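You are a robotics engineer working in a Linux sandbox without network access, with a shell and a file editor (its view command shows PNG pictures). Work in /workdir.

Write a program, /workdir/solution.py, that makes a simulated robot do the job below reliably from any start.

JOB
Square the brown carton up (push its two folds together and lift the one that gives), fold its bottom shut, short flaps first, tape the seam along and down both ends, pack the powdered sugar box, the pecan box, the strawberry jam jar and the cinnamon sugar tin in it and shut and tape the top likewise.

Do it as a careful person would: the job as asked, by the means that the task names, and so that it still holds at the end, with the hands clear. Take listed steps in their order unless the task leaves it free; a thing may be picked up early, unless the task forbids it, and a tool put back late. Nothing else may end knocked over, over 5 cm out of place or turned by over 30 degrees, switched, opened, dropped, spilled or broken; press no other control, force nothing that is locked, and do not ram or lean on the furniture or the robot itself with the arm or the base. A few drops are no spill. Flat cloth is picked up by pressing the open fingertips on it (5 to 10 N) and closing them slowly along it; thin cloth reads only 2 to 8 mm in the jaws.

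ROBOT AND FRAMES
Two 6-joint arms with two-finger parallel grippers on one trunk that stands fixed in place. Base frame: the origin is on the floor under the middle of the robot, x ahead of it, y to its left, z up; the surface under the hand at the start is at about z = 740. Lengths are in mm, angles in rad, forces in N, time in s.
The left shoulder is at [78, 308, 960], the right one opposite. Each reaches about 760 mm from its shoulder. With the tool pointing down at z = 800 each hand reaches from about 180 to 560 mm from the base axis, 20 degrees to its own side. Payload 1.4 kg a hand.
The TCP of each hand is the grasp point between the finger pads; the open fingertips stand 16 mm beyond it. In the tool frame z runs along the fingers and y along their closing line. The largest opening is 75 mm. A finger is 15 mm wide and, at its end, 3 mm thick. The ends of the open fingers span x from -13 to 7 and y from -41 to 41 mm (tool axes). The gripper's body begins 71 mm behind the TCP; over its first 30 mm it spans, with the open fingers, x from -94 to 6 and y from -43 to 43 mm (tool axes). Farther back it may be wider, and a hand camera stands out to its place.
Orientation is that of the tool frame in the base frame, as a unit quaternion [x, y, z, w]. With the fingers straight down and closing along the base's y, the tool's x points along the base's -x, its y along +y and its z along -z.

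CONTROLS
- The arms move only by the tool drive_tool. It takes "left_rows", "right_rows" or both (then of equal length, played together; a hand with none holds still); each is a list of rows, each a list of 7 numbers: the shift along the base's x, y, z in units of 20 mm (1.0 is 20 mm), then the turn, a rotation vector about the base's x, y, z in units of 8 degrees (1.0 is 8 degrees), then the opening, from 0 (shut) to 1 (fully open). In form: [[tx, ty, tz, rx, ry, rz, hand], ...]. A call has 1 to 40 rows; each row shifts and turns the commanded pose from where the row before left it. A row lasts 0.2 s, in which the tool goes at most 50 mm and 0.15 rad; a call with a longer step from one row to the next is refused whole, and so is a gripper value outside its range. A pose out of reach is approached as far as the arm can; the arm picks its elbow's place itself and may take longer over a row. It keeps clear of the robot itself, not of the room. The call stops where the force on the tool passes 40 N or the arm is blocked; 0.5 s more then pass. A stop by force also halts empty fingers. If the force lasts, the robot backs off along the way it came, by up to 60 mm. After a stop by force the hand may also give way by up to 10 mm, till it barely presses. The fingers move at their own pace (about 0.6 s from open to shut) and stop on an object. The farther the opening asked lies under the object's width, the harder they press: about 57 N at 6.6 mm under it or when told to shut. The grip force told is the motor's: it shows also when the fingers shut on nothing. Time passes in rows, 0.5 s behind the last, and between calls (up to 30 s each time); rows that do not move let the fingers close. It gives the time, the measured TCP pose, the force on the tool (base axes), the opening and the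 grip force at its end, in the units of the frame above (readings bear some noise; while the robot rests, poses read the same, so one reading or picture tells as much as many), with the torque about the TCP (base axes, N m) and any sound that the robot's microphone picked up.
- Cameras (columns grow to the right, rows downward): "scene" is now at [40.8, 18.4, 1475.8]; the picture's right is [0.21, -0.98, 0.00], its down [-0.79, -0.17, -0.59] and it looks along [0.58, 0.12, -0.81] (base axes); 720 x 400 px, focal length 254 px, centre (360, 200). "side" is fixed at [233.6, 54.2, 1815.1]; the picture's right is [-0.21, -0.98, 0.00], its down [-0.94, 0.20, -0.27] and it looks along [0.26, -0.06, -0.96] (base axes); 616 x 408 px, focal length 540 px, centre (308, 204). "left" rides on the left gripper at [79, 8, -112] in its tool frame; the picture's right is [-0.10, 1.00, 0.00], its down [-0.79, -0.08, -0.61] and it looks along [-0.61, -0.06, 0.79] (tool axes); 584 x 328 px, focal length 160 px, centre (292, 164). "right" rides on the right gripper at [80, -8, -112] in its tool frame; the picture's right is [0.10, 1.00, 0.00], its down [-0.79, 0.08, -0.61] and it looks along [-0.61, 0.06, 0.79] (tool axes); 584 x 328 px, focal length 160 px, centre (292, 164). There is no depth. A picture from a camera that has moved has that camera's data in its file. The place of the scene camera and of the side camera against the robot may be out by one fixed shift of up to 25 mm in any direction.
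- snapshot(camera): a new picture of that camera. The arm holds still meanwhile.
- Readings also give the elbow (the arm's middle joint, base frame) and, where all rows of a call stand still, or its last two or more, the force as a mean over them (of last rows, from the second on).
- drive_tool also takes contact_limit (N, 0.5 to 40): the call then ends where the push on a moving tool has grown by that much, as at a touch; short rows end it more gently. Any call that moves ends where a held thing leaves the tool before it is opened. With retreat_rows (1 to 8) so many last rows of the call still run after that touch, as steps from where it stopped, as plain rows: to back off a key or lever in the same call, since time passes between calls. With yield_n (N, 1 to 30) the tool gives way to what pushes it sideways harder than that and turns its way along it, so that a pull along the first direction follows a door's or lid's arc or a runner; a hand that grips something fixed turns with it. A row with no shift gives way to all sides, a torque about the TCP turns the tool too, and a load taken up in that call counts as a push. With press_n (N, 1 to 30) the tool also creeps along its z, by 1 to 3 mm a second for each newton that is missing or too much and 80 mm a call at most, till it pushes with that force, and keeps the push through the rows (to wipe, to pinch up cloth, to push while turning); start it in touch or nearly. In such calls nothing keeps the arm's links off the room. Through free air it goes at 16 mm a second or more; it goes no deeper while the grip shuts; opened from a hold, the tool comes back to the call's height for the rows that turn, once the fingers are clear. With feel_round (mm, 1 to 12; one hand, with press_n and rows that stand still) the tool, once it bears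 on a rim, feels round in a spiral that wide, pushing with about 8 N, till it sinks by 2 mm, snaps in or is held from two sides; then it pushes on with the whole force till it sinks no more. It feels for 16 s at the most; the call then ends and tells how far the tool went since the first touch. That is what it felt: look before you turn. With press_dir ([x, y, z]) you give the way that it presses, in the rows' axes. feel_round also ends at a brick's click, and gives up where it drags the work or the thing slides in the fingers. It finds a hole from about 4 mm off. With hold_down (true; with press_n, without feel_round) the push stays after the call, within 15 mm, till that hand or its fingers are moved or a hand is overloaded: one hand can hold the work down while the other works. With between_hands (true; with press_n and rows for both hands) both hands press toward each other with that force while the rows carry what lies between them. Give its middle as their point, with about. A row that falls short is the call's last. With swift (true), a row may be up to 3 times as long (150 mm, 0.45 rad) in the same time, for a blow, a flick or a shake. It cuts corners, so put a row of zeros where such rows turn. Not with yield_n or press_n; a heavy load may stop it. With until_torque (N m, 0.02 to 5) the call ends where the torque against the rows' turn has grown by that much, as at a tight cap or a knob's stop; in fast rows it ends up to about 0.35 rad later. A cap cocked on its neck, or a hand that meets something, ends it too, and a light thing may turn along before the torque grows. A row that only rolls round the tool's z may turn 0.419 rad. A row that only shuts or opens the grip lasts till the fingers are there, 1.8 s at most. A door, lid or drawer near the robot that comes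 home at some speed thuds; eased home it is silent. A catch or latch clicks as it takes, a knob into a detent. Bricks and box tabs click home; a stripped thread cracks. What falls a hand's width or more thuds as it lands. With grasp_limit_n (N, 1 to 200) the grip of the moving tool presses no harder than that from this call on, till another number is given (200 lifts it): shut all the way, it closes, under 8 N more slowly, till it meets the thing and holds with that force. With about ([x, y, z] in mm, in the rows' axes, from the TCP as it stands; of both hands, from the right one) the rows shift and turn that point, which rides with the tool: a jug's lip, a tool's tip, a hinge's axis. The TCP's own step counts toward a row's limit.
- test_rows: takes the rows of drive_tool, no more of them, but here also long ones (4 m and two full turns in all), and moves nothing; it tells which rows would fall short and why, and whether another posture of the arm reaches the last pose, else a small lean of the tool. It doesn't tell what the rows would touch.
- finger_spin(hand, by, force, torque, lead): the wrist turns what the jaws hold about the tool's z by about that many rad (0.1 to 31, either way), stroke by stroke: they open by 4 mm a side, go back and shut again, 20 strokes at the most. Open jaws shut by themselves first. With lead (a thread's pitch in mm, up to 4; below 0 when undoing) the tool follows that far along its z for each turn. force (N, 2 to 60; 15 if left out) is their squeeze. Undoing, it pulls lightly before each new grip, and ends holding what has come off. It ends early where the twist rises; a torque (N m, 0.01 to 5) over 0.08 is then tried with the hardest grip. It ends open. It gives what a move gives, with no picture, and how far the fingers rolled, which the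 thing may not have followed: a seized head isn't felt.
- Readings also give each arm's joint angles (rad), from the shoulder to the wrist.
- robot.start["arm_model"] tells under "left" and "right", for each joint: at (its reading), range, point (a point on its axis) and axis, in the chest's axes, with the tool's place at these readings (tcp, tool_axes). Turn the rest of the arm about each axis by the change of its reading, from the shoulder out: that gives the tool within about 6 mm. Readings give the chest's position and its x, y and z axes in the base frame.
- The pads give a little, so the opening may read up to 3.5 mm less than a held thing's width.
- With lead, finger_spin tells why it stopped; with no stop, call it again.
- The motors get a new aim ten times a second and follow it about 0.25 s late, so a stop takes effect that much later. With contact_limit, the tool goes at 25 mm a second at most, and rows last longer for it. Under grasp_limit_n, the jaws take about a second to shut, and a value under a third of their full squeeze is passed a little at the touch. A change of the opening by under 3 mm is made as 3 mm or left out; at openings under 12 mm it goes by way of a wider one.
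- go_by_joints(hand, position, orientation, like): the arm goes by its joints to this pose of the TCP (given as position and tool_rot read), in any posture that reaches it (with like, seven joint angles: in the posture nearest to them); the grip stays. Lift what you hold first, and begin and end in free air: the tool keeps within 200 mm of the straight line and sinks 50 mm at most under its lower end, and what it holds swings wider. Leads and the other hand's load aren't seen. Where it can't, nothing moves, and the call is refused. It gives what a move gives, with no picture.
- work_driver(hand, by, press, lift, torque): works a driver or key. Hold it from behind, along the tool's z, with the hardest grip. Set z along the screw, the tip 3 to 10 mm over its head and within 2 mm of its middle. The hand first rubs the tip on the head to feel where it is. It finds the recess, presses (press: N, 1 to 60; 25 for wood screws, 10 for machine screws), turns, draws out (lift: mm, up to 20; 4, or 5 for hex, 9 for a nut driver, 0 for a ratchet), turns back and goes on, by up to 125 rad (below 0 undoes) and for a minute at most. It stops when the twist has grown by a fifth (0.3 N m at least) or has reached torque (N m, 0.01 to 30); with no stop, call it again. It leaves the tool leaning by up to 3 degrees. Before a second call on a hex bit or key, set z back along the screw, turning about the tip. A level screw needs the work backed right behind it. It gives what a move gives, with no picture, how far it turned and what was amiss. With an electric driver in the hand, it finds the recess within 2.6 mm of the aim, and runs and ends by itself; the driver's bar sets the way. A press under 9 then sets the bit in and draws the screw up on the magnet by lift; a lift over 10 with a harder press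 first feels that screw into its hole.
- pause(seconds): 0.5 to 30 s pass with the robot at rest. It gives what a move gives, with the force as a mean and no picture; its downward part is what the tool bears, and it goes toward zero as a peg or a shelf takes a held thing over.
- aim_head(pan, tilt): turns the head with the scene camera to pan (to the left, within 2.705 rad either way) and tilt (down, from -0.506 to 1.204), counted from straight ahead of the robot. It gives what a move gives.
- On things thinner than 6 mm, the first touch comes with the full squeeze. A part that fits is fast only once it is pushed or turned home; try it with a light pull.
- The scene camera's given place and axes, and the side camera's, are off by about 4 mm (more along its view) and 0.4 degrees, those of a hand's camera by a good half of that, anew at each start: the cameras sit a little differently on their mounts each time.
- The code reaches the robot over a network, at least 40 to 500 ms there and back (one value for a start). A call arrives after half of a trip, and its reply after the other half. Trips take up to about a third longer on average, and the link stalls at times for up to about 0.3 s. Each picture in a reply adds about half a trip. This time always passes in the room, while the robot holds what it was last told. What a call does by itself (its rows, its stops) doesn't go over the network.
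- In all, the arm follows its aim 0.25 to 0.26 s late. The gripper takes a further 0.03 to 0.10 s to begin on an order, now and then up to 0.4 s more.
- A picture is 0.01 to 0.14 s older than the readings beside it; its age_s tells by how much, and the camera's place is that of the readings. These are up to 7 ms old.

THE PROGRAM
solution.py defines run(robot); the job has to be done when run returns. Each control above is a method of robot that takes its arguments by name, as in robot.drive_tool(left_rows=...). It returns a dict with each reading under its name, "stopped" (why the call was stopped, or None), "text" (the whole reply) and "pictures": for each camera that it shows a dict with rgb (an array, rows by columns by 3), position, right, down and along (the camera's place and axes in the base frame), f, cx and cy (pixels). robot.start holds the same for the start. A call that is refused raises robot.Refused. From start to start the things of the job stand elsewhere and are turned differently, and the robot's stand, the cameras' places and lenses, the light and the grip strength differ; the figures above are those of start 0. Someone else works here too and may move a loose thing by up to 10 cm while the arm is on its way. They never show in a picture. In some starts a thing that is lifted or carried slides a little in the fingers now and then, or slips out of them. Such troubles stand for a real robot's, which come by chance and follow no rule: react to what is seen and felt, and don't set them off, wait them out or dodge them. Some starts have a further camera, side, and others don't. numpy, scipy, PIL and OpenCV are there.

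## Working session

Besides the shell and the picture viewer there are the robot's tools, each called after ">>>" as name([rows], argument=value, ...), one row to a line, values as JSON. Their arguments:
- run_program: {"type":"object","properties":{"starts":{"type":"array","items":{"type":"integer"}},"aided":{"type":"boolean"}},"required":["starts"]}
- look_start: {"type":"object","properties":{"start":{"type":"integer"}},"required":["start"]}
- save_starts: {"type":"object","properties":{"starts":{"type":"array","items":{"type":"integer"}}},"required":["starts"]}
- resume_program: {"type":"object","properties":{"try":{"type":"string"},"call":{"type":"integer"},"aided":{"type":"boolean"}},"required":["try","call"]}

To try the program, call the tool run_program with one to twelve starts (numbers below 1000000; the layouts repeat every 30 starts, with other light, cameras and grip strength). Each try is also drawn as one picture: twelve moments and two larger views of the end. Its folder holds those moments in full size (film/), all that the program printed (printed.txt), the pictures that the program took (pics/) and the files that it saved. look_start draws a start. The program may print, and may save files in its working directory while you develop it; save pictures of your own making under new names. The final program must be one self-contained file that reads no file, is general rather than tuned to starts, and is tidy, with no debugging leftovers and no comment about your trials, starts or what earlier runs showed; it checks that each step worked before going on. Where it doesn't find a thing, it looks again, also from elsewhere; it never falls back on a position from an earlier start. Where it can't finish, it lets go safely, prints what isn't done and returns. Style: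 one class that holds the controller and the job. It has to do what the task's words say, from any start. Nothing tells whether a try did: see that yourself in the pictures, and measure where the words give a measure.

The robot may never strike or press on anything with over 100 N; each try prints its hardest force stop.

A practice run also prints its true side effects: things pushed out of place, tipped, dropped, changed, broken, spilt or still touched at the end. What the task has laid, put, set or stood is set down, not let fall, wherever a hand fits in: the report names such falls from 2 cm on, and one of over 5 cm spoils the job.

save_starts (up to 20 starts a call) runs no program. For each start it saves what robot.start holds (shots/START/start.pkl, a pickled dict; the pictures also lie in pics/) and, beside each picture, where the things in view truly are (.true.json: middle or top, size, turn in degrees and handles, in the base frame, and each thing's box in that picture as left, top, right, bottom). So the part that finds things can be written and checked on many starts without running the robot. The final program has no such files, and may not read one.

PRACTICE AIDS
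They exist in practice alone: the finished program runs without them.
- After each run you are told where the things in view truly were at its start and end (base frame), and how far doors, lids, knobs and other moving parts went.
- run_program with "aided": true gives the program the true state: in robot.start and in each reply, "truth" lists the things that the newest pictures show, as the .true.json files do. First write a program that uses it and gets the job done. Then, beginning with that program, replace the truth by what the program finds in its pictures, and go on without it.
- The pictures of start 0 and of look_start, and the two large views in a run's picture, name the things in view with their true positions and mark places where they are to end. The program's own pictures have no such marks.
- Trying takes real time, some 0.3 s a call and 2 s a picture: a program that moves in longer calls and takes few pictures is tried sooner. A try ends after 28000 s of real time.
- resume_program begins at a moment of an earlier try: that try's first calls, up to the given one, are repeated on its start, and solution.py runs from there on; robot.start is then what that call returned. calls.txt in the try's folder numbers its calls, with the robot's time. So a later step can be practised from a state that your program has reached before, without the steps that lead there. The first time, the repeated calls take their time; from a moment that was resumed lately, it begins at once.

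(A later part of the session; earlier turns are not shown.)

```bash
cd /workdir; cat src/a_head.py src/b_ctl.py
```

```text
"""Squares a flat carton, folds and tapes its bottom, packs four things, and shuts and tapes its top.

Lengths are in mm, angles in degrees and forces in N, all in the robot's base frame. In the
carton's own frame X runs along its length to the right, Y away from the robot and z up.
"""
import math
from itertools import product
from types import SimpleNamespace as Record

import cv2
import numpy as np
from scipy.ndimage import map_coordinates
from scipy.spatial.transform import Rotation


def vec(*parts):
    return np.array(parts, float)


def unit(v):
    return np.asarray(v, float) / np.linalg.norm(v)


def sin(angle):
    return math.sin(math.radians(angle))


def cos(angle):
    return math.cos(math.radians(angle))


def atan2(y, x):
    return math.degrees(math.atan2(y, x))


def wrap(angle, period=360):
    return (angle + period / 2) % period - period / 2


def rot_x(a):
    return np.array([[1, 0, 0], [0, cos(a), -sin(a)], [0, sin(a), cos(a)]])


def rot_y(a):
    return np.array([[cos(a), 0, sin(a)], [0, 1, 0], [-sin(a), 0, cos(a)]])


def rot_z(a):
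    return np.array([[cos(a), -sin(a), 0], [sin(a), cos(a), 0], [0, 0, 1]])


def turn_of(rot):
    """The rotation vector of a matrix, in degrees."""
    return np.degrees(Rotation.from_matrix(rot).as_rotvec())


def turned(turn):
    """The matrix of a rotation vector in degrees."""
    return Rotation.from_rotvec(np.radians(turn)).as_matrix()


def frame(z, x):
    """Axes with the given z, and x as near to the given one as can be."""
    z = unit(z)
    x = unit(x - z * (x @ z))
    return np.column_stack([x, np.cross(z, x), z])


def tool(heading, tilt, camera):
    """Fingers down, the camera toward one heading, then the tips swung by tilt toward another."""
    return rot_z(heading) @ rot_y(-tilt) @ rot_z(camera - heading) @ np.diag([1., -1, -1])


def way(point=None, rot=None, at=(0, 0, 0), grip=None, force=None):
    """A waypoint: the tool's own point `at` comes to `point` and pushes there with `force`.

    What is left out stays as it was.
    """
    return Record(point=point, rot=rot, at=vec(*at), grip=grip, force=force)


def moved(w, shift=0, **changes):
    return Record(**{**vars(w), 'point': w.point + shift, **changes})


def block(origin, rot, low, high):
    """A solid box as (middle, axes, half sizes)."""
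    low, high = vec(*low), vec(*high)
    return origin + rot @ (low + high) / 2, rot, np.abs(high - low) / 2


def edge_points(middle, axes, half):
    """Points along the edges of a box."""
    grid = np.array(list(product(*(np.linspace(-h, h, math.ceil(h / 9) + 1) for h in half))))
    return middle + grid[(np.abs(grid) >= half - 1e-6).sum(1) >= 2] @ axes.T


UP, ZERO, LEVEL = vec(0, 0, 1), vec(0, 0, 0), np.eye(3)
TABLE = 740.
HANDS = ('left', 'right')

# The arms: joint ranges, joint stiffness (N m/rad), the tool's axes at the wrist, the fingertips.
LOW, HIGH = vec(-148, -88, 2, -88, -88, -118), vec(148, 118, 168, 88, 88, 118)
STIFFNESS = vec(80, 80, 80, 10, 10, 10)
FARTHEST_LEAD = 100.
FLANGE = rot_y(90)
TIP = vec(-3, 0, 16)
OPEN = 75.

# The carton, between its creases, and the thickness of its card.
LENGTH, WIDTH, FLAP, CARD = 204., 144., 71.5, 3.8
HINGE_INVERTED, HINGE_UPRIGHT = 178.5, 109.

# The tape gun as it lies, x along its handle toward the roller: its parts and the roller's middle.
GUN_PARTS = (((-153, -28, 16), (-20, -6, 42)), ((-21, -46, 0), (87, 62, 58)),
             ((87, -63, 0), (154, -22, 58)))
ROLLER = vec(143, -52, 29)
GUN_GRIP, GUN_TOOL = vec(-50, -17, 29), rot_y(-22) @ frame(-UP, vec(1, 0, 0))


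class Packer:
    """The controller of both arms, the cameras' measurements and the job."""

    def __init__(self, robot):
        self.robot = robot
        self.reply = robot.start
        self.arm = {}
        for hand, side in zip(HANDS, (1, -1)):
            arm = self.arm[hand] = Record(
                side=side, base=vec(*self.reply['chest position']) + vec(60, 300 * side, 0),
                grip=min(OPEN, self.reply[hand + '_grip_width']), at=ZERO, bias=ZERO,
                weight=None, cargo=[], outline=[], trim=np.zeros(6))
            self.take_over(hand)
        self.edge = None
        self.carton = None
        self.things = {}
        self.tray = None
        self.gun = None
        self.spot = None
        self.shapes = {}
        self.done = []

    # ------------------------------------------------------------------ the arms' model

    def solve(self, hand, point, rot):
        """The joint angles for a TCP pose, and how many degrees they keep from their limits."""
        wrist = point - rot @ vec(44, 0, 166.3) - self.arm[hand].base
        yaw = atan2(wrist[1], wrist[0])
        local = rot_z(-yaw) @ rot @ FLANGE.T
        swing = math.degrees(math.asin(np.clip(local[1, 0], -1, 1)))
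        pitch = wrap(atan2(-local[2, 0], local[0, 0]) - 60) + 60
        rest = rot_z(-swing) @ rot_y(-pitch) @ local
        out = math.hypot(wrist[0], wrist[1]) - 20 - 74 * cos(pitch)
        up = wrist[2] + 74 * sin(pitch)
        span, upper, fore = math.hypot(out, up), 264, 252.3
        bend = math.degrees(math.acos(np.clip(
            (span ** 2 - upper ** 2 - fore ** 2) / (2 * upper * fore), -1, 1)))
        shoulder = atan2(out, up) - atan2(fore * sin(bend), upper + fore * cos(bend))
        elbow = bend + 13.76
        q = vec(yaw, shoulder, elbow, pitch + 90 - shoulder - elbow, swing,
                atan2(rest[2, 1], rest[1, 1]))
        stretch = bend - 10 - max(0, span - upper - fore)
        return q, min((q - LOW).min(), (HIGH - q).min(), stretch / 2, 160 - elbow)

    def forward(self, hand, q):
        """The TCP pose for these joint angles, with each joint's place and axis."""
        place, rot, places, axes = self.arm[hand].base, LEVEL, [], []
        chain = ((rot_z, 2, 0, (20, 0, 0)), (rot_y, 1, 0, (0, 0, 264)),
                 (rot_y, 1, -90, (245, 0, 60)), (rot_y, 1, 0, (74, 0, 0)),
                 (rot_z, 2, 0, (0, 0, 0)), (rot_x, 0, 0, (166.3, 0, -44)))
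        for angle, (about, axis, zero, link) in zip(q, chain):
            places.append(place)
            axes.append(rot[:, axis])
            rot = rot @ about(angle + zero)
            place = place + rot @ link
        return place, rot @ FLANGE, np.array(places), np.array(axes)

    def torques(self, hand, q, force, at):
        """The joint torques (N m) that push with a force at a point of the tool."""
        point, rot, places, axes = self.forward(hand, q)
        return np.cross(axes, point + rot @ at - places) @ force / 1000

    def lag(self, hand, q, torque):
        """How far each joint trails its command for friction, and how far it sags."""
        point, rot, places, axes = self.forward(hand, q)
        middles = [*(places[1:4] + places[2:5]) / 2, point + rot @ vec(-40, 0, -115)]
        masses = (1.3, 1., .5, 1.)
        lever = np.zeros(6)
        for j in (1, 2, 3):
            arm = sum(m * (c - places[j]) for m, c in zip(masses[j - 1:], middles[j - 1:]))
            lever[j] = np.cross(arm, -UP) @ axes[j] / 1000
        friction = vec(.33, .77, .26, 1.23, 1, .89)
        friction += vec(0, .95, 1.45, 2.25, 0, 0) * np.abs(lever - torque / 9.8)
        return friction, vec(0, -.35 * lever[1], -.1, 0, 0, 0)

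    # ------------------------------------------------------------------ moving

    def call(self, control, **arguments):
        reply = getattr(self.robot, control)(**arguments)
        if 'left_position' in reply:
            self.reply = reply
        return reply

    def reading(self, hand):
        return (vec(*self.reply[hand + '_position']),
                Rotation.from_quat(self.reply[hand + '_tool_rot']).as_matrix())

    def joints(self, hand):
        q, side = np.degrees(self.reply[hand + '_joint angles']), self.arm[hand].side
        return vec(-side * q[0], q[1], q[3], q[4], side * (q[5] - 90), -side * q[6])

    def width(self, hand):
        return self.reply[hand + '_grip_width']

    def where(self, hand):
        """Where the hand's working point has got to."""
        point, rot = self.reading(hand)
        return point + rot @ self.arm[hand].at + self.arm[hand].bias

    def aim(self, hand):
        """The waypoint that the hand was last sent to."""
        arm = self.arm[hand]
        point, rot = self.forward(hand, arm.q)[:2]
        return way(point + rot @ arm.at + arm.bias, rot, arm.at, arm.grip, arm.force)

    def take_over(self, hand):
        """Goes on from where the hand is, as the robot does after a stop."""
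        arm = self.arm[hand]
        arm.q, arm.command, arm.force = self.joints(hand), self.reading(hand), ZERO
        arm.slack, arm.push, arm.trim = np.zeros(6), np.zeros(6), np.zeros(6)

    def posture(self, hand, w):
        return self.solve(hand, w.point - w.rot @ w.at - self.arm[hand].bias, w.rot)

    def leg(self, hand, start, end, shares, by_joints):
        """Joint angles along a straight leg, or along one that is straight in the joints."""
        first, last = self.posture(hand, start)[0], self.posture(hand, end)[0]
        if by_joints:
            return [first + (last - first) * u for u in shares]
        origin = start.point + start.rot @ (end.at - start.at)
        turn = turn_of(end.rot @ start.rot.T)
        return [self.posture(hand, way(origin + (end.point - origin) * u,
                                       turned(turn * u) @ start.rot, end.at))[0] for u in shares]

    def go(self, pace=25, rows=1, rest=1, by_joints=False, squeeze=None, **ways):
        """Takes each named hand through its waypoints, in step; pace is in mm a row.

        Returns whether the robot got through without a stop.
        """
        ways = {hand: w if isinstance(w, list) else [w] for hand, w in ways.items()}
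        now = {hand: self.aim(hand) for hand in ways}
        plan = {hand: [] for hand in ways}
        for k in range(max(map(len, ways.values()))):
            goal, count = {}, rows
            for hand, stops in ways.items():
                w, old = stops[min(k, len(stops) - 1)], now[hand]
                given = {key: value for key, value in vars(w).items() if value is not None}
                goal[hand] = new = Record(**{**vars(old), **given})
                if w.point is None:
                    new.at = old.at
                poses = [self.forward(hand, q)[:2] for q in
                         self.leg(hand, old, new, np.linspace(0, 1, 5), by_joints)]
                for (p0, r0), (p1, r1) in zip(poses, poses[1:]):
                    count = max(count, 4 * np.linalg.norm(p1 - p0) / pace,
                                4 * np.linalg.norm(turn_of(r1 @ r0.T)) / min(7, 2.5 + pace / 8))
                count = max(count, np.linalg.norm(new.force - old.force) / 2.5)
            count = math.ceil(count - 1e-3)
            shares = np.arange(1, count + 1) / count
            for hand, new in goal.items():
                old = now[hand]
                plan[hand] += [(q, new.grip, old.force + (new.force - old.force) * u, new.at)
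                               for q, u in zip(self.leg(hand, old, new, shares, by_joints), shares)]
            now = goal
        return self.play(plan, rest, squeeze)

    def row(self, hand, q, grip, force, at):
        """One row toward these joint angles, leading them by friction, sag and the wanted push."""
        arm = self.arm[hand]
        torque = self.torques(hand, q, force, at)
        if arm.weight:
            torque = torque + self.torques(hand, q, UP * arm.weight[0], arm.weight[1])
        push = np.degrees(torque / STIFFNESS)
        if force.any():
            lead = self.forward(hand, q + 1.15 * push)[0] - self.forward(hand, q)[0]
            push = push * min(1, FARTHEST_LEAD / np.linalg.norm(lead))
        arm.slack = np.clip(arm.slack + (q - arm.q + .3 * (push - arm.push)) / .12, -1, 1)
        arm.trim = arm.trim * np.exp(-np.abs(q - arm.q) / 2)
        arm.q, arm.push, arm.grip, arm.force, arm.at = q, push, grip, force, at
        friction, sag = self.lag(hand, q, torque)
        wanted = q + arm.slack * friction + sag + arm.trim + push
        point, rot = self.forward(hand, np.clip(wanted, LOW + vec(1, 1, 16, .5, .5, .5), HIGH - .5))[:2]
        shift, turn = point - arm.command[0], turn_of(rot @ arm.command[1].T)
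        share = min(1, 49 / (np.linalg.norm(shift) + 1e-9), 8.4 / (np.linalg.norm(turn) + 1e-9))
        arm.command = arm.command[0] + shift * share, turned(turn * share) @ arm.command[1]
        return [*map(float, shift * share / 20), *map(float, turn * share / 8), float(grip / OPEN)]

    def play(self, plan, rest, squeeze):
        """Sends a plan in calls of 40 rows at most. A flap that slips off a finger is no stop."""
        plan = {hand: steps + steps[-1:] * rest for hand, steps in plan.items()}
        limit = {} if squeeze is None else {'grasp_limit_n': squeeze}
        total, sent, slips = len(next(iter(plan.values()))), 0, 0
        while sent < total:
            rows = {hand + '_rows': [self.row(hand, *step) for step in steps[sent:sent + 40]]
                    for hand, steps in plan.items()}
            stop = self.call('drive_tool', **rows, **limit)['stopped'] or ''
            if 'left the tool' in stop and slips < 3:
                sent += int(stop.split('row')[1].split()[0].strip(':,')) - 1
                for hand in HANDS:
                    arm = self.arm[hand]
                    arm.command = self.reading(hand)
                    steps = plan.get(hand, [(arm.q, arm.grip, arm.force, arm.at)] * total)
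                    plan[hand] = steps[:sent] + steps[sent:sent + 1] * 2 + steps[sent:]
                total, slips = total + 2, slips + 1
            elif stop or 'out of reach' in self.reply['text']:
                for hand in HANDS if stop else plan:
                    self.take_over(hand)
                return False
            else:
                sent += 40
        return True

    def settle(self, *hands):
        """Trims the command of hands in free air till they read what was asked."""
        for _ in range(3):
            plan = {}
            for hand in hands:
                arm = self.arm[hand]
                error = np.clip(arm.q, LOW + 1, HIGH - 1) - self.joints(hand)
                miss = np.linalg.norm(self.where(hand) - self.aim(hand).point)
                if miss > 2 or np.abs(error).max() > .7:
                    large, ahead = np.abs(error) > .15, error * arm.slack > .9 * np.abs(error)
                    arm.trim = np.where(large, np.where(ahead, arm.trim + error, 0), arm.trim)
                    arm.slack = np.where(large, np.sign(error), arm.slack)
                    plan[hand] = [(arm.q, arm.grip, arm.force, arm.at)]
            if not plan:
                return
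            self.play(plan, 2, None)

    def step(self, hand, shift, pace=15, **changes):
        return self.go(pace, **{hand: moved(self.aim(hand), shift, **changes)})

    # ------------------------------------------------------------------ keeping clear

    def shape(self, hand, grip):
        """The hand as boxes and as points on them, in the tool's axes."""
        half = round(grip / 6) * 3
        if (hand, half) not in self.shapes:
            rail, lens = 65 - half * .58, 8 * self.arm[hand].side
            parts = [((-94, -rail, -101), (6, rail, -71)), ((-80, -36, -215), (-8, 36, -101)),
                     ((-8, lens - 6, -150), (70, lens + 6, -118)),
                     ((64, lens - 17, -132), (98, lens + 17, -100))]
            points = [point for part in parts for point in edge_points(*block(ZERO, LEVEL, *part))]
            for side, back in product((1, -1), (0, 10, 20, 32, 45, 59, 73, 87)):
                wide, thick = 13 + .93 * max(0, back - 5), half + 3 + .2 * back
                points += [(x, side * thick, 16 - back) for x in np.linspace(-wide, 7, 3)]
                if back in (20, 45, 87):
                    parts.append(((-wide, side * half, 16 - back), (7, side * thick, 16 - back * .4)))
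            self.shapes[hand, half] = parts, np.array(points)
        return self.shapes[hand, half]

    def hand_blocks(self, hand, w=None):
        """A hand and its forearm as an obstacle, where it is or at a waypoint."""
        w = w or self.aim(hand)
        point = w.point - w.rot @ w.at
        blocks = [block(point, w.rot, *part) for part in self.shape(hand, w.grip or 0)[0]]
        places = self.forward(hand, self.posture(hand, w)[0])[2]
        for a, b in (places[2:4], places[3:5]):
            blocks.append(block(a, frame(b - a, vec(.01, .02, 1)), (-42, -42, -20),
                                (42, 42, np.linalg.norm(b - a) + 20)))
        return blocks + [(point + w.rot @ middle, w.rot @ axes, half) for middle, axes, half in self.arm[hand].cargo]

    def load(self, hand, blocks=(), weight=None):
        """Notes what the hand now carries: boxes of the room, and their weight with its point."""
        w, arm = self.aim(hand), self.arm[hand]
        point = w.point - w.rot @ w.at
        arm.cargo = [((middle - point) @ w.rot, w.rot.T @ axes, half) for middle, axes, half in blocks]
        arm.outline = [edge_points(*part) for part in arm.cargo]
        arm.weight = weight and (weight[0], (weight[1] - point) @ w.rot)

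    def room(self, carton=True, but=None):
        """What stands about, as boxes: table, leaflet, trunk, tray, things, tape gun and carton."""
        blocks = [block(ZERO, LEVEL, (self.edge, -900, 600), (1200, 900, TABLE)),
                  block(ZERO, LEVEL, (self.edge + 370, -470, TABLE), (1200, 200, 1050)),
                  block(ZERO, LEVEL, (-200, -160, 600), (60, 160, 1400))]
        for thing in (self.tray, *self.things.values()):
            if thing is not None and thing is not but and not thing.held:
                blocks.append(block(thing.foot, rot_z(thing.yaw), thing.size * vec(-.5, -.5, 0),
                                    thing.size * vec(.5, .5, 1)))
        if self.gun is not None and self.gun is not but and not self.gun.held:
            blocks += [block(self.gun.foot, rot_z(self.gun.yaw), *part) for part in GUN_PARTS]
        return blocks + (self.carton_blocks() if carton else [])

    @staticmethod
    def gaps(points, blocks):
        """Each point's distance from the nearest box, below 0 inside."""
        middles, axes, halves = map(np.array, zip(*blocks))
        out = np.abs((points[None] - middles[:, None]) @ axes) - halves[:, None]
        return (np.linalg.norm(np.maximum(out, 0), axis=2) + np.minimum(out.max(2), 0)).min(0)

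    def clearance(self, hand, q, grip, blocks, bare=0):
        """The least gap between arm and boxes, leaving out so many mm of the fingertips."""
        point, rot, places, _ = self.forward(hand, q)
        points = self.shape(hand, grip)[1]
        points = points[points[:, 2] <= 16 - bare]
        if not bare:
            points = np.vstack([points, *self.arm[hand].outline])
        links = np.vstack([np.linspace(places[2], places[3], 7), places[4]])
        gaps = self.gaps(np.vstack([point + self.arm[hand].bias + points @ rot.T, links]), blocks)
        return min(gaps[:-8].min(), gaps[-8:].min() - 42)

    def rate(self, hand, ways, blocks=None, bare=25, floor=-1e9):
        """How well a hand can take these waypoints: the least of its reach and its clearance."""
        postures = [self.posture(hand, w) for w in ways]
        worth = min(1.5 * margin for _, margin in postures)
        for w, (q, _) in zip(ways, postures):
            if worth > floor and w.force is not None:
                led = q + np.degrees(self.torques(hand, q, w.force, w.at) / STIFFNESS)
                worth = min(worth, 3 * (led - LOW).min() + 6, 3 * (HIGH - led).min() + 6)
            if worth > floor and blocks:
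                worth = min(worth, self.clearance(hand, q, w.grip or 0, blocks, bare))
        return worth

    def choose(self, hand, options, blocks=None, bare=25, enough=20):
        """The first option (name, waypoints) that rates well enough, else the best, with its rate."""
        best = (-1e9, None, None)
        for name, ways in options:
            worth = self.rate(hand, ways, blocks, bare, best[0])
            if worth > best[0]:
                best = (worth, name, ways)
                if worth >= enough:
                    break
        return best

    def travel(self, hand, goal, pace=40):
        """Goes to a waypoint in free air, round whatever is in the way."""
        other = HANDS[hand == 'left']
        blocks = self.room() + self.hand_blocks(other)
        start = self.aim(hand)
        goal = moved(goal, force=ZERO, grip=start.grip if goal.grip is None else goal.grip)
        first, last = self.posture(hand, start)[0], self.posture(hand, goal)[0]
        ends = [self.clearance(hand, q, goal.grip, blocks) for q in (first, last)]

        def raised(q, by):
            """The arm drawn up and in at its shoulder and elbow."""
            return q + vec(0, -by, -.2 * by, .2 * by, 0, 0)

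        middle, best = (first + last) / 2, (-1e9, None)
        routes = [[]] + [[raised(middle, by)] for by in (8, 16, 26)]
        for by in (6, 14, 24):
            routes += [[raised(first, by)], [raised(last, by)], [raised(first, by), raised(last, by)],
                       [raised(first, by), raised(middle, by + 10), raised(last, by)]]
        for route in routes:
            stops = [first, *route, last]
            path = np.vstack([np.linspace(a, b, 2 + int(np.abs(b - a).max() / 6))
                              for a, b in zip(stops, stops[1:])])
            points = np.array([self.forward(hand, q)[0] for q in path])
            worth = 0
            for q, point in zip(path, points):
                wanted = min(30, *(gap + .25 * np.linalg.norm(point - end) - 1
                                   for gap, end in zip(ends, points[[0, -1]])))
                worth = min(worth, self.clearance(hand, q, goal.grip, blocks) - wanted)
                if worth < best[0]:
                    break
            if worth > best[0]:
                best = (worth, route)
            if worth >= 0:
                break
        vias = [way(p + self.arm[hand].bias, r, grip=goal.grip, force=ZERO)
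                for p, r, _, _ in (self.forward(hand, q) for q in best[1])]
        return self.go(pace, by_joints=True, **{hand: vias + [goal]})

    def park(self, hand):
        """Takes a hand aside, out of the scene camera's view of the work."""
        side = self.arm[hand].side
        self.travel(hand, way(vec(330, 440 * side, 970), tool(20 * side, 20, 180 + 20 * side)))
```

```bash
cd /workdir; cat src/d_open.py
```

```text
    # ------------------------------------------------------------------ the carton's frame

    def at(self, x, y, z):
        """A point of the carton's frame, z above the table."""
        return self.carton.foot + rot_z(self.carton.yaw) @ vec(x, y, z)

    def along(self, x, y, z):
        return rot_z(self.carton.yaw) @ vec(x, y, z)

    def tool(self, heading, tilt, camera):
        """A tool's axes, with headings counted from the carton's X."""
        return rot_z(self.carton.yaw) @ tool(heading, tilt, camera)

    def carton_blocks(self):
        carton, axes = self.carton, rot_z(self.carton.yaw)
        if carton.hinge:
            top = carton.hinge + 6 + FLAP * max(0, *map(cos, carton.flaps.values()))
            return [block(carton.foot, axes, (-104, -74, 0), (104, 74, top))]
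        side, deep = axes @ rot_y(-carton.shear), 4 + 30 * sin(carton.shear)
        return [block(self.at(-102, 0, 4), side, (0, -127, -deep), (WIDTH, 127, 4)),
                block(self.at(102, 0, 4), side, (0, -127, -4), (WIDTH, 127, deep)),
                block(self.at(-102, 0, 4) + side[:, 0] * WIDTH, axes, (0, -127, -deep), (LENGTH, 127, 4))]

    # ------------------------------------------------------------------ squaring up

    def choose_backstop(self):
        """The left fingertips on the table at the left fold, their edge as high as its crease."""
        blocks = self.room(carton=False)[1:] + [
            block(self.carton.foot, rot_z(self.carton.yaw), (-88, -127, 0), (100, 127, 150)),
            block(ZERO, LEVEL, (0, -900, 600), (1200, 900, TABLE - 10))]
        options = ((None, [way(self.at(x, 0, 0), self.tool(heading, tilt, heading + side), TIP, 0,
                               self.along(push, 0, -5)) for x, push in ((-120, 0), (-104, 18))])
                   for tilt, (heading, side) in product(
                       (44, 38, 50), ((20, -90), (35, -90), (5, -90), (50, -90), (-10, 90), (-25, 90))))
        return self.choose('left', options, blocks, enough=14)

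    def on_fold(self, start, shear, force):
        """Carries the right fold from a waypoint on it to this shear; the hand rights itself on the way."""
        rise = self.along(cos(shear) - cos(start.shear), 0, sin(shear) - sin(start.shear)) * 140
        righting = np.cross(start.rot[:, 2], self.tool(100, start.lean, 0)[:, 2])
        turn = unit(righting) * math.degrees(math.asin(np.linalg.norm(righting)))
        return moved(start, rise, rot=turned(turn * np.interp(shear, (65, 115), (0, 1))) @ start.rot,
                     force=self.along(force[0], 0, force[1]))

    def choose_pusher(self, wider=0):
        """The right fingers at the right fold: one on the table, the other as high as the crease."""
        shear = self.carton.shear

        def ways(tilt, heading, lean):
            grip = 8.6 / sin(tilt) - 6 + wider
            start = way(self.at(102 + 140 * cos(shear), 0, 3 + 140 * sin(shear)),
                        self.tool(heading, tilt, heading + 90), (4, grip / 2 + 1.5, 16), grip)
            start = moved(start, shear=shear, lean=lean)
            return [moved(start, self.along(20, 0, 0)), self.on_fold(start, shear + 8, (-22, 0)),
                    self.on_fold(start, 65, (-7, -3)), self.on_fold(start, 100, (-3, -10)),
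                    self.on_fold(start, 135, (-2, -10))]

        options = ((option, ways(*option)) for option in product((30, 24, 36), (170, 150, 130, 115), (6, 16, 26)))
        return self.choose('right', options, self.room(carton=False)[1:], enough=12)

    def flap_pinch(self, middle, axes, slant, x, back=0., dip=5., grip=0.):
        """The left fingers on the upper near flap of a tube with this middle and these axes."""
        rot = rot_z(slant) @ rot_y(dip) @ frame(vec(1, 0, 0), vec(0, 1, 0))
        return way(middle + axes @ (vec(x, -113, 72) - rot[:, 2] * back), axes @ rot, grip=grip)

    def choose_pinch(self):
        middle, axes = self.at(0, 0, 74), rot_z(self.carton.yaw)
        upright = self.spot.foot + UP * 127, rot_z(self.spot.yaw) @ rot_x(-90)
        options = (((slant, x, dip), [self.flap_pinch(middle, axes, slant, x, 85, dip + 3, 60),
                                      self.flap_pinch(middle, axes, slant, x, 0, dip),
                                      self.flap_pinch(*upright, slant, x, 0, 0)])
                   for dip, x, slant in product((5, 14), (-35, -55), (30, 38, 22, 46)))
        return self.choose('left', options, self.room(carton=False)[1:], enough=10)

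    def outline(self):
        return np.array([self.at(x, y, 5) for x in range(-100, 241, 34) for y in range(-127, 128, 42)])

    def rate_place(self, floor):
        """How well the flat carton can be opened, bent over and stood up where it lies."""
        leaning = np.array([self.at(-104 - z, y, z) for z in (10, 30, 50) for y in range(-127, 128, 32)])
        others = self.room(carton=False)[1:]
        worth = min(self.gaps(self.outline(), others).min() + 4, self.gaps(leaning, others).min() - 8,
                    min(self.at(-120, 0, 0)[0], self.at(272, 0, 0)[0]) - self.edge - 10,
                    self.carton.foot[0] - self.edge - 70)
        for choice in (self.choose_pinch, self.choose_backstop, self.choose_pusher):
            if worth > floor:
                worth = min(worth, choice()[0])
        return worth

    def as_if(self, shift, turn, question, *arguments):
        """Answers a question about the carton as if it were shifted and turned."""
        home = self.carton
        self.carton = Record(**{**vars(home), 'foot': home.foot + shift, 'yaw': home.yaw + turn})
        answer = question(*arguments)
        self.carton = home
        return answer

    def slide_path(self, shift, turn):
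        """The stops (shift, turn) of a slide that keeps the carton off other things, and its rate."""
        others, best = self.room(carton=False)[1:], (-1e9, None)
        now = min(10, self.gaps(self.outline(), others).min())
        for via in (shift / 2, shift * vec(1, 0, 0), shift * vec(0, 1, 0)):
            for early in (turn / 2, 0, turn):
                stops = np.array([(0, 0, 0, 0), (*via, early), (*shift, turn)])
                places = np.vstack([np.linspace(a, b, 5)[1:] for a, b in zip(stops, stops[1:])])
                outlines = np.vstack([self.as_if(p[:3], p[3], self.outline) for p in places])
                worth = self.gaps(outlines, others).min() - now + 15
                if worth > best[0]:
                    best = (worth, [(via, early), (shift, turn)])
                if worth >= 14:
                    return best
        return best

    def choose_press(self, hand, x, path):
        """Fingertips over the flat carton, on it, and on it at each stop of a slide."""
        spots = [self.as_if(*stop, self.at, x, -25, 6) for stop in [(ZERO, 0), *path]]
        heading = -45 if hand == 'left' else 10
        options = ((None, [way(p, tool(heading, tilt, heading + 180), TIP, 0)
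                           for p in (spots[0] + UP * 40, *spots)]) for tilt in range(0, 49, 8))
        return self.choose(hand, options, self.room(carton=False)[1:], enough=12)

    def better_place(self):
        """The shortest slide of the flat carton that leaves room and reach for both hands."""
        yaw, best = self.carton.yaw, (min(14, self.rate_place(-1e9)), None)
        turns = {0, *(wrap(goal - yaw) for goal in (-100, -88) if abs(goal - yaw) > 10)}
        moves = [(2.5 + math.hypot(x, y) / 50 + abs(turn) / 12, vec(x, y, 0), turn)
                 for x, y, turn in product(range(-125, 51, 25), range(-150, 126, 25), turns)]
        for cost, shift, turn in sorted(moves, key=lambda move: move[0]):
            if 14 - cost <= best[0]:
                break
            worth = min(14, self.as_if(shift, turn, self.rate_place, best[0] + cost))
            if worth - cost > best[0]:
                clear, path = self.slide_path(shift, turn)
                if min(worth, clear) - cost > best[0] and (not turn or self.choose_press('left', -55, path)[0] >= 8):
                    best = (min(worth, clear) - cost, path)
        return best[1]

    def slide_flat(self):
        """Slides the flat carton, under the fingertips, to where both hands can work on it."""
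        for _ in range(3):
            path = self.better_place()
            if not path:
                return
            both = self.choose_press('left', -55, path)[0] >= 8
            presses, ways = {'left': -55, 'right': 150} if both else {'right': 60}, {}
            for hand, x in presses.items():
                above, *stops = self.choose_press(hand, x, path)[2]
                self.travel(hand, above)
                press = -4.5 * UP
                ways[hand] = [stops[0], way(force=press)]
                for a, b in zip(stops, stops[1:]):
                    slide = b.point - a.point
                    ways[hand] += [way(force=press + 3.5 * slide / max(10, np.linalg.norm(slide))), b]
                ways[hand].append(way(force=press))
            self.settle(*presses)
            self.go(8, **ways)
            self.let_go(**{hand: UP * 50 for hand in presses})
            for hand in presses:
                self.park(hand)
            self.look()

    def skim(self, **moves):
        """Feels for the table with these hands (waypoint, shift), then skims over it by the shifts."""
        self.go(6, **{hand: [moved(w, -3 * UP, force=ZERO), way(force=-2.5 * UP)] for hand, (w, _) in moves.items()})
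        level = {hand: moved(w, UP * (self.where(hand) - w.point)[2], force=ZERO) for hand, (w, _) in moves.items()}
        self.go(5, **{hand: [moved(w, UP * 2), moved(w, UP * 2 + moves[hand][1]),
                             moved(w, moves[hand][1], force=-4 * UP)] for hand, w in level.items()})

    def let_go(self, **shifts):
        """Ends all pushing where these hands are, and draws them off by the given shifts."""
        here = {hand: moved(self.aim(hand), self.where(hand) - self.aim(hand).point, force=ZERO)
                for hand in shifts}
        self.go(12, **{hand: [w, moved(w, shifts[hand] / 5), moved(w, shifts[hand])] for hand, w in here.items()})

    def push_folds(self, push, wider):
        """Pushes the two folds together, lifts the right one as it gives, and bends the tube over."""
        stop, pusher = moved(self.choose_backstop()[2][0], force=ZERO), self.choose_pusher(wider)[2][0]
        self.travel('left', moved(stop, UP * 60))
        self.travel('right', moved(pusher, UP * 60))
        self.go(15, left=moved(stop, UP * 22), right=moved(pusher, UP * 22))
        self.settle('left', 'right')
        self.look('left', 'right')
        if pusher.shear < 12:
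            self.skim(left=(stop, self.along(20, 0, 0)), right=(pusher, self.along(-26, 0, 0)))
        else:
            self.skim(left=(stop, self.along(18, 0, 0)))
            self.go(5, right=[moved(pusher, UP * 4), moved(pusher, self.along(-24, 0, 4))])

        def carry(*stages):
            """Takes the fold through (shear, push, press); tells how much it lags behind the last."""
            self.go(6, left=[way(force=self.along(.7 * push, 0, -5)) for _, push, _ in stages],
                    right=[self.on_fold(start, max(shear, start.shear), (-push, -press))
                           for shear, push, press in stages])
            return (self.where('right') - self.aim('right').point) @ self.along(1, 0, 0)

        start = moved(pusher, self.along(-22, 0, 0))
        carry((0, 10 if pusher.shear < 12 else 5, 1))
        start = moved(start, self.where('right') - start.point)
        if start.shear < 12 and (carry((10, 10, 0), (10, push, 0), (10, push, 0)) < -30
                                 or carry((17, 15, 0), (25, 12, 1), (45, 8.5, 2)) > 10):
            carry((3, 7, 0))
        elif carry((60, 7, 3), (75, 6, 4), (90, 4.5, 6), (92, 3.5, 11)) > 22:
            carry((40, 0, 0))
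        else:
            return self.bend_over(start, stop)
        self.let_go(left=self.along(-20, 0, 50), right=self.along(40, 0, 45))

    def bend_over(self, start, stop):
        """Presses the upright tube's corner far past square, so that it springs back to square."""
        start = moved(start, self.along(1, 0, 0) * ((self.where('right') - self.aim('right').point)
                                                    @ self.along(.5, 0, 0)))
        self.go(15, left=[way(force=ZERO), moved(stop, self.along(-10, 0, 70)),
                          moved(stop, self.along(-130, 0, 150))])
        self.go(7, right=[self.on_fold(start, shear, (push, -10))
                          for shear, push in ((105, -3), (120, -2), (130, -1.5), (137, -1.5))])
        self.go(7, right=[self.on_fold(start, shear, (-1, -3)) for shear in (128, 115, 100)])
        self.let_go(right=self.along(15, 0, 50))

    def square_up(self):
        for push, wider in ((19, 0), (26, 0), (26, -4), (26, 4), (26, 0)):
            self.push_folds(push, wider)
            self.park('right')
            self.look(shear=(88, 2, 35))
            if self.carton.shear > 76:
                return
            if self.rate_place(-1e9) < -8:
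                break
        raise RuntimeError('the flat carton does not open')

    def stand_up(self, hinge):
        """Takes the lying carton by its upper near flap and stands it on the work spot, near end up."""
        def lying():
            return self.at(140 * cos(self.carton.shear), 0, 74), rot_z(self.carton.yaw)

        slant, x, dip = self.choose_pinch()[1]
        self.travel('left', self.flap_pinch(*lying(), slant, x, 85, dip + 3, 60))
        self.settle('left')
        self.look('left')
        self.go(8, left=self.flap_pinch(*lying(), slant, x, 0, dip, 60))
        self.go(rows=4, left=way(grip=0), squeeze=200)
        middle, turn, tail, path = lying()[0], wrap(self.spot.yaw - self.carton.yaw), hinge - 51.5, []
        for u in np.linspace(0, 1, 7):
            tilted = rot_z(self.carton.yaw + turn * u) @ rot_x(-90 * u)
            place = middle + (self.spot.foot - middle) * u
            place[2] = TABLE + tail * sin(90 * u) + 74 * cos(90 * u) + 25
            path.append(self.flap_pinch(place, tilted, slant, x, 0, dip * (1 - u)))
        self.go(12, left=path)
        self.go(5, left=self.flap_pinch(self.spot.foot + UP * (tail + 5), tilted, slant, x, 0, 0))
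        self.carton = Record(foot=self.spot.foot, yaw=self.spot.yaw, shear=85, hinge=hinge,
                             flaps=dict(left=0, right=0, near=0, far=0))
        self.look()
        if not self.carton.hinge:
            raise RuntimeError('the carton does not stand')
        for _ in range(2):
            if np.linalg.norm(self.carton.foot - self.spot.foot) > 9 or abs(self.carton.yaw - self.spot.yaw) > 4:
                held, back = self.aim('left'), rot_z(self.spot.yaw - self.carton.yaw)
                goal = moved(held, self.spot.foot + back @ (held.point - self.carton.foot) - held.point,
                             rot=back @ held.rot)
                self.go(5, left=[moved(held, UP * 22), moved(goal, UP * 22), goal])
                self.look()
        for _ in range(2):
            if self.carton.shear < 86:
                self.pull_square()
                self.look()
        self.go(rows=4, left=way(grip=50))
        self.step('left', self.along(-50, 0, 60))
        self.park('left')
        self.look()

    def pull_square(self):
        """While the left hand holds the far flap, the right one draws the near right corner past square."""
        top, x = self.carton.hinge + FLAP, 100 - 45 * cos(self.carton.shear)
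        stops = [(x - 28, -38, top + 30), (x - 28, -38, top - 22), (132, -42, top - 22), (75, -40, top - 22),
                 (70, -38, top + 30)]
        options = ((None, [way(self.at(*stop), self.tool(heading, tilt, camera), TIP, 0) for stop in stops])
                   for tilt, heading, camera in product((15, 25, 35), (60, 90), (-60, -90, -120)))
        above, *ways = self.choose('right', options, self.hand_blocks('left'), enough=12)[2]
        self.travel('right', above)
        self.go(6, right=ways)
        self.park('right')
```

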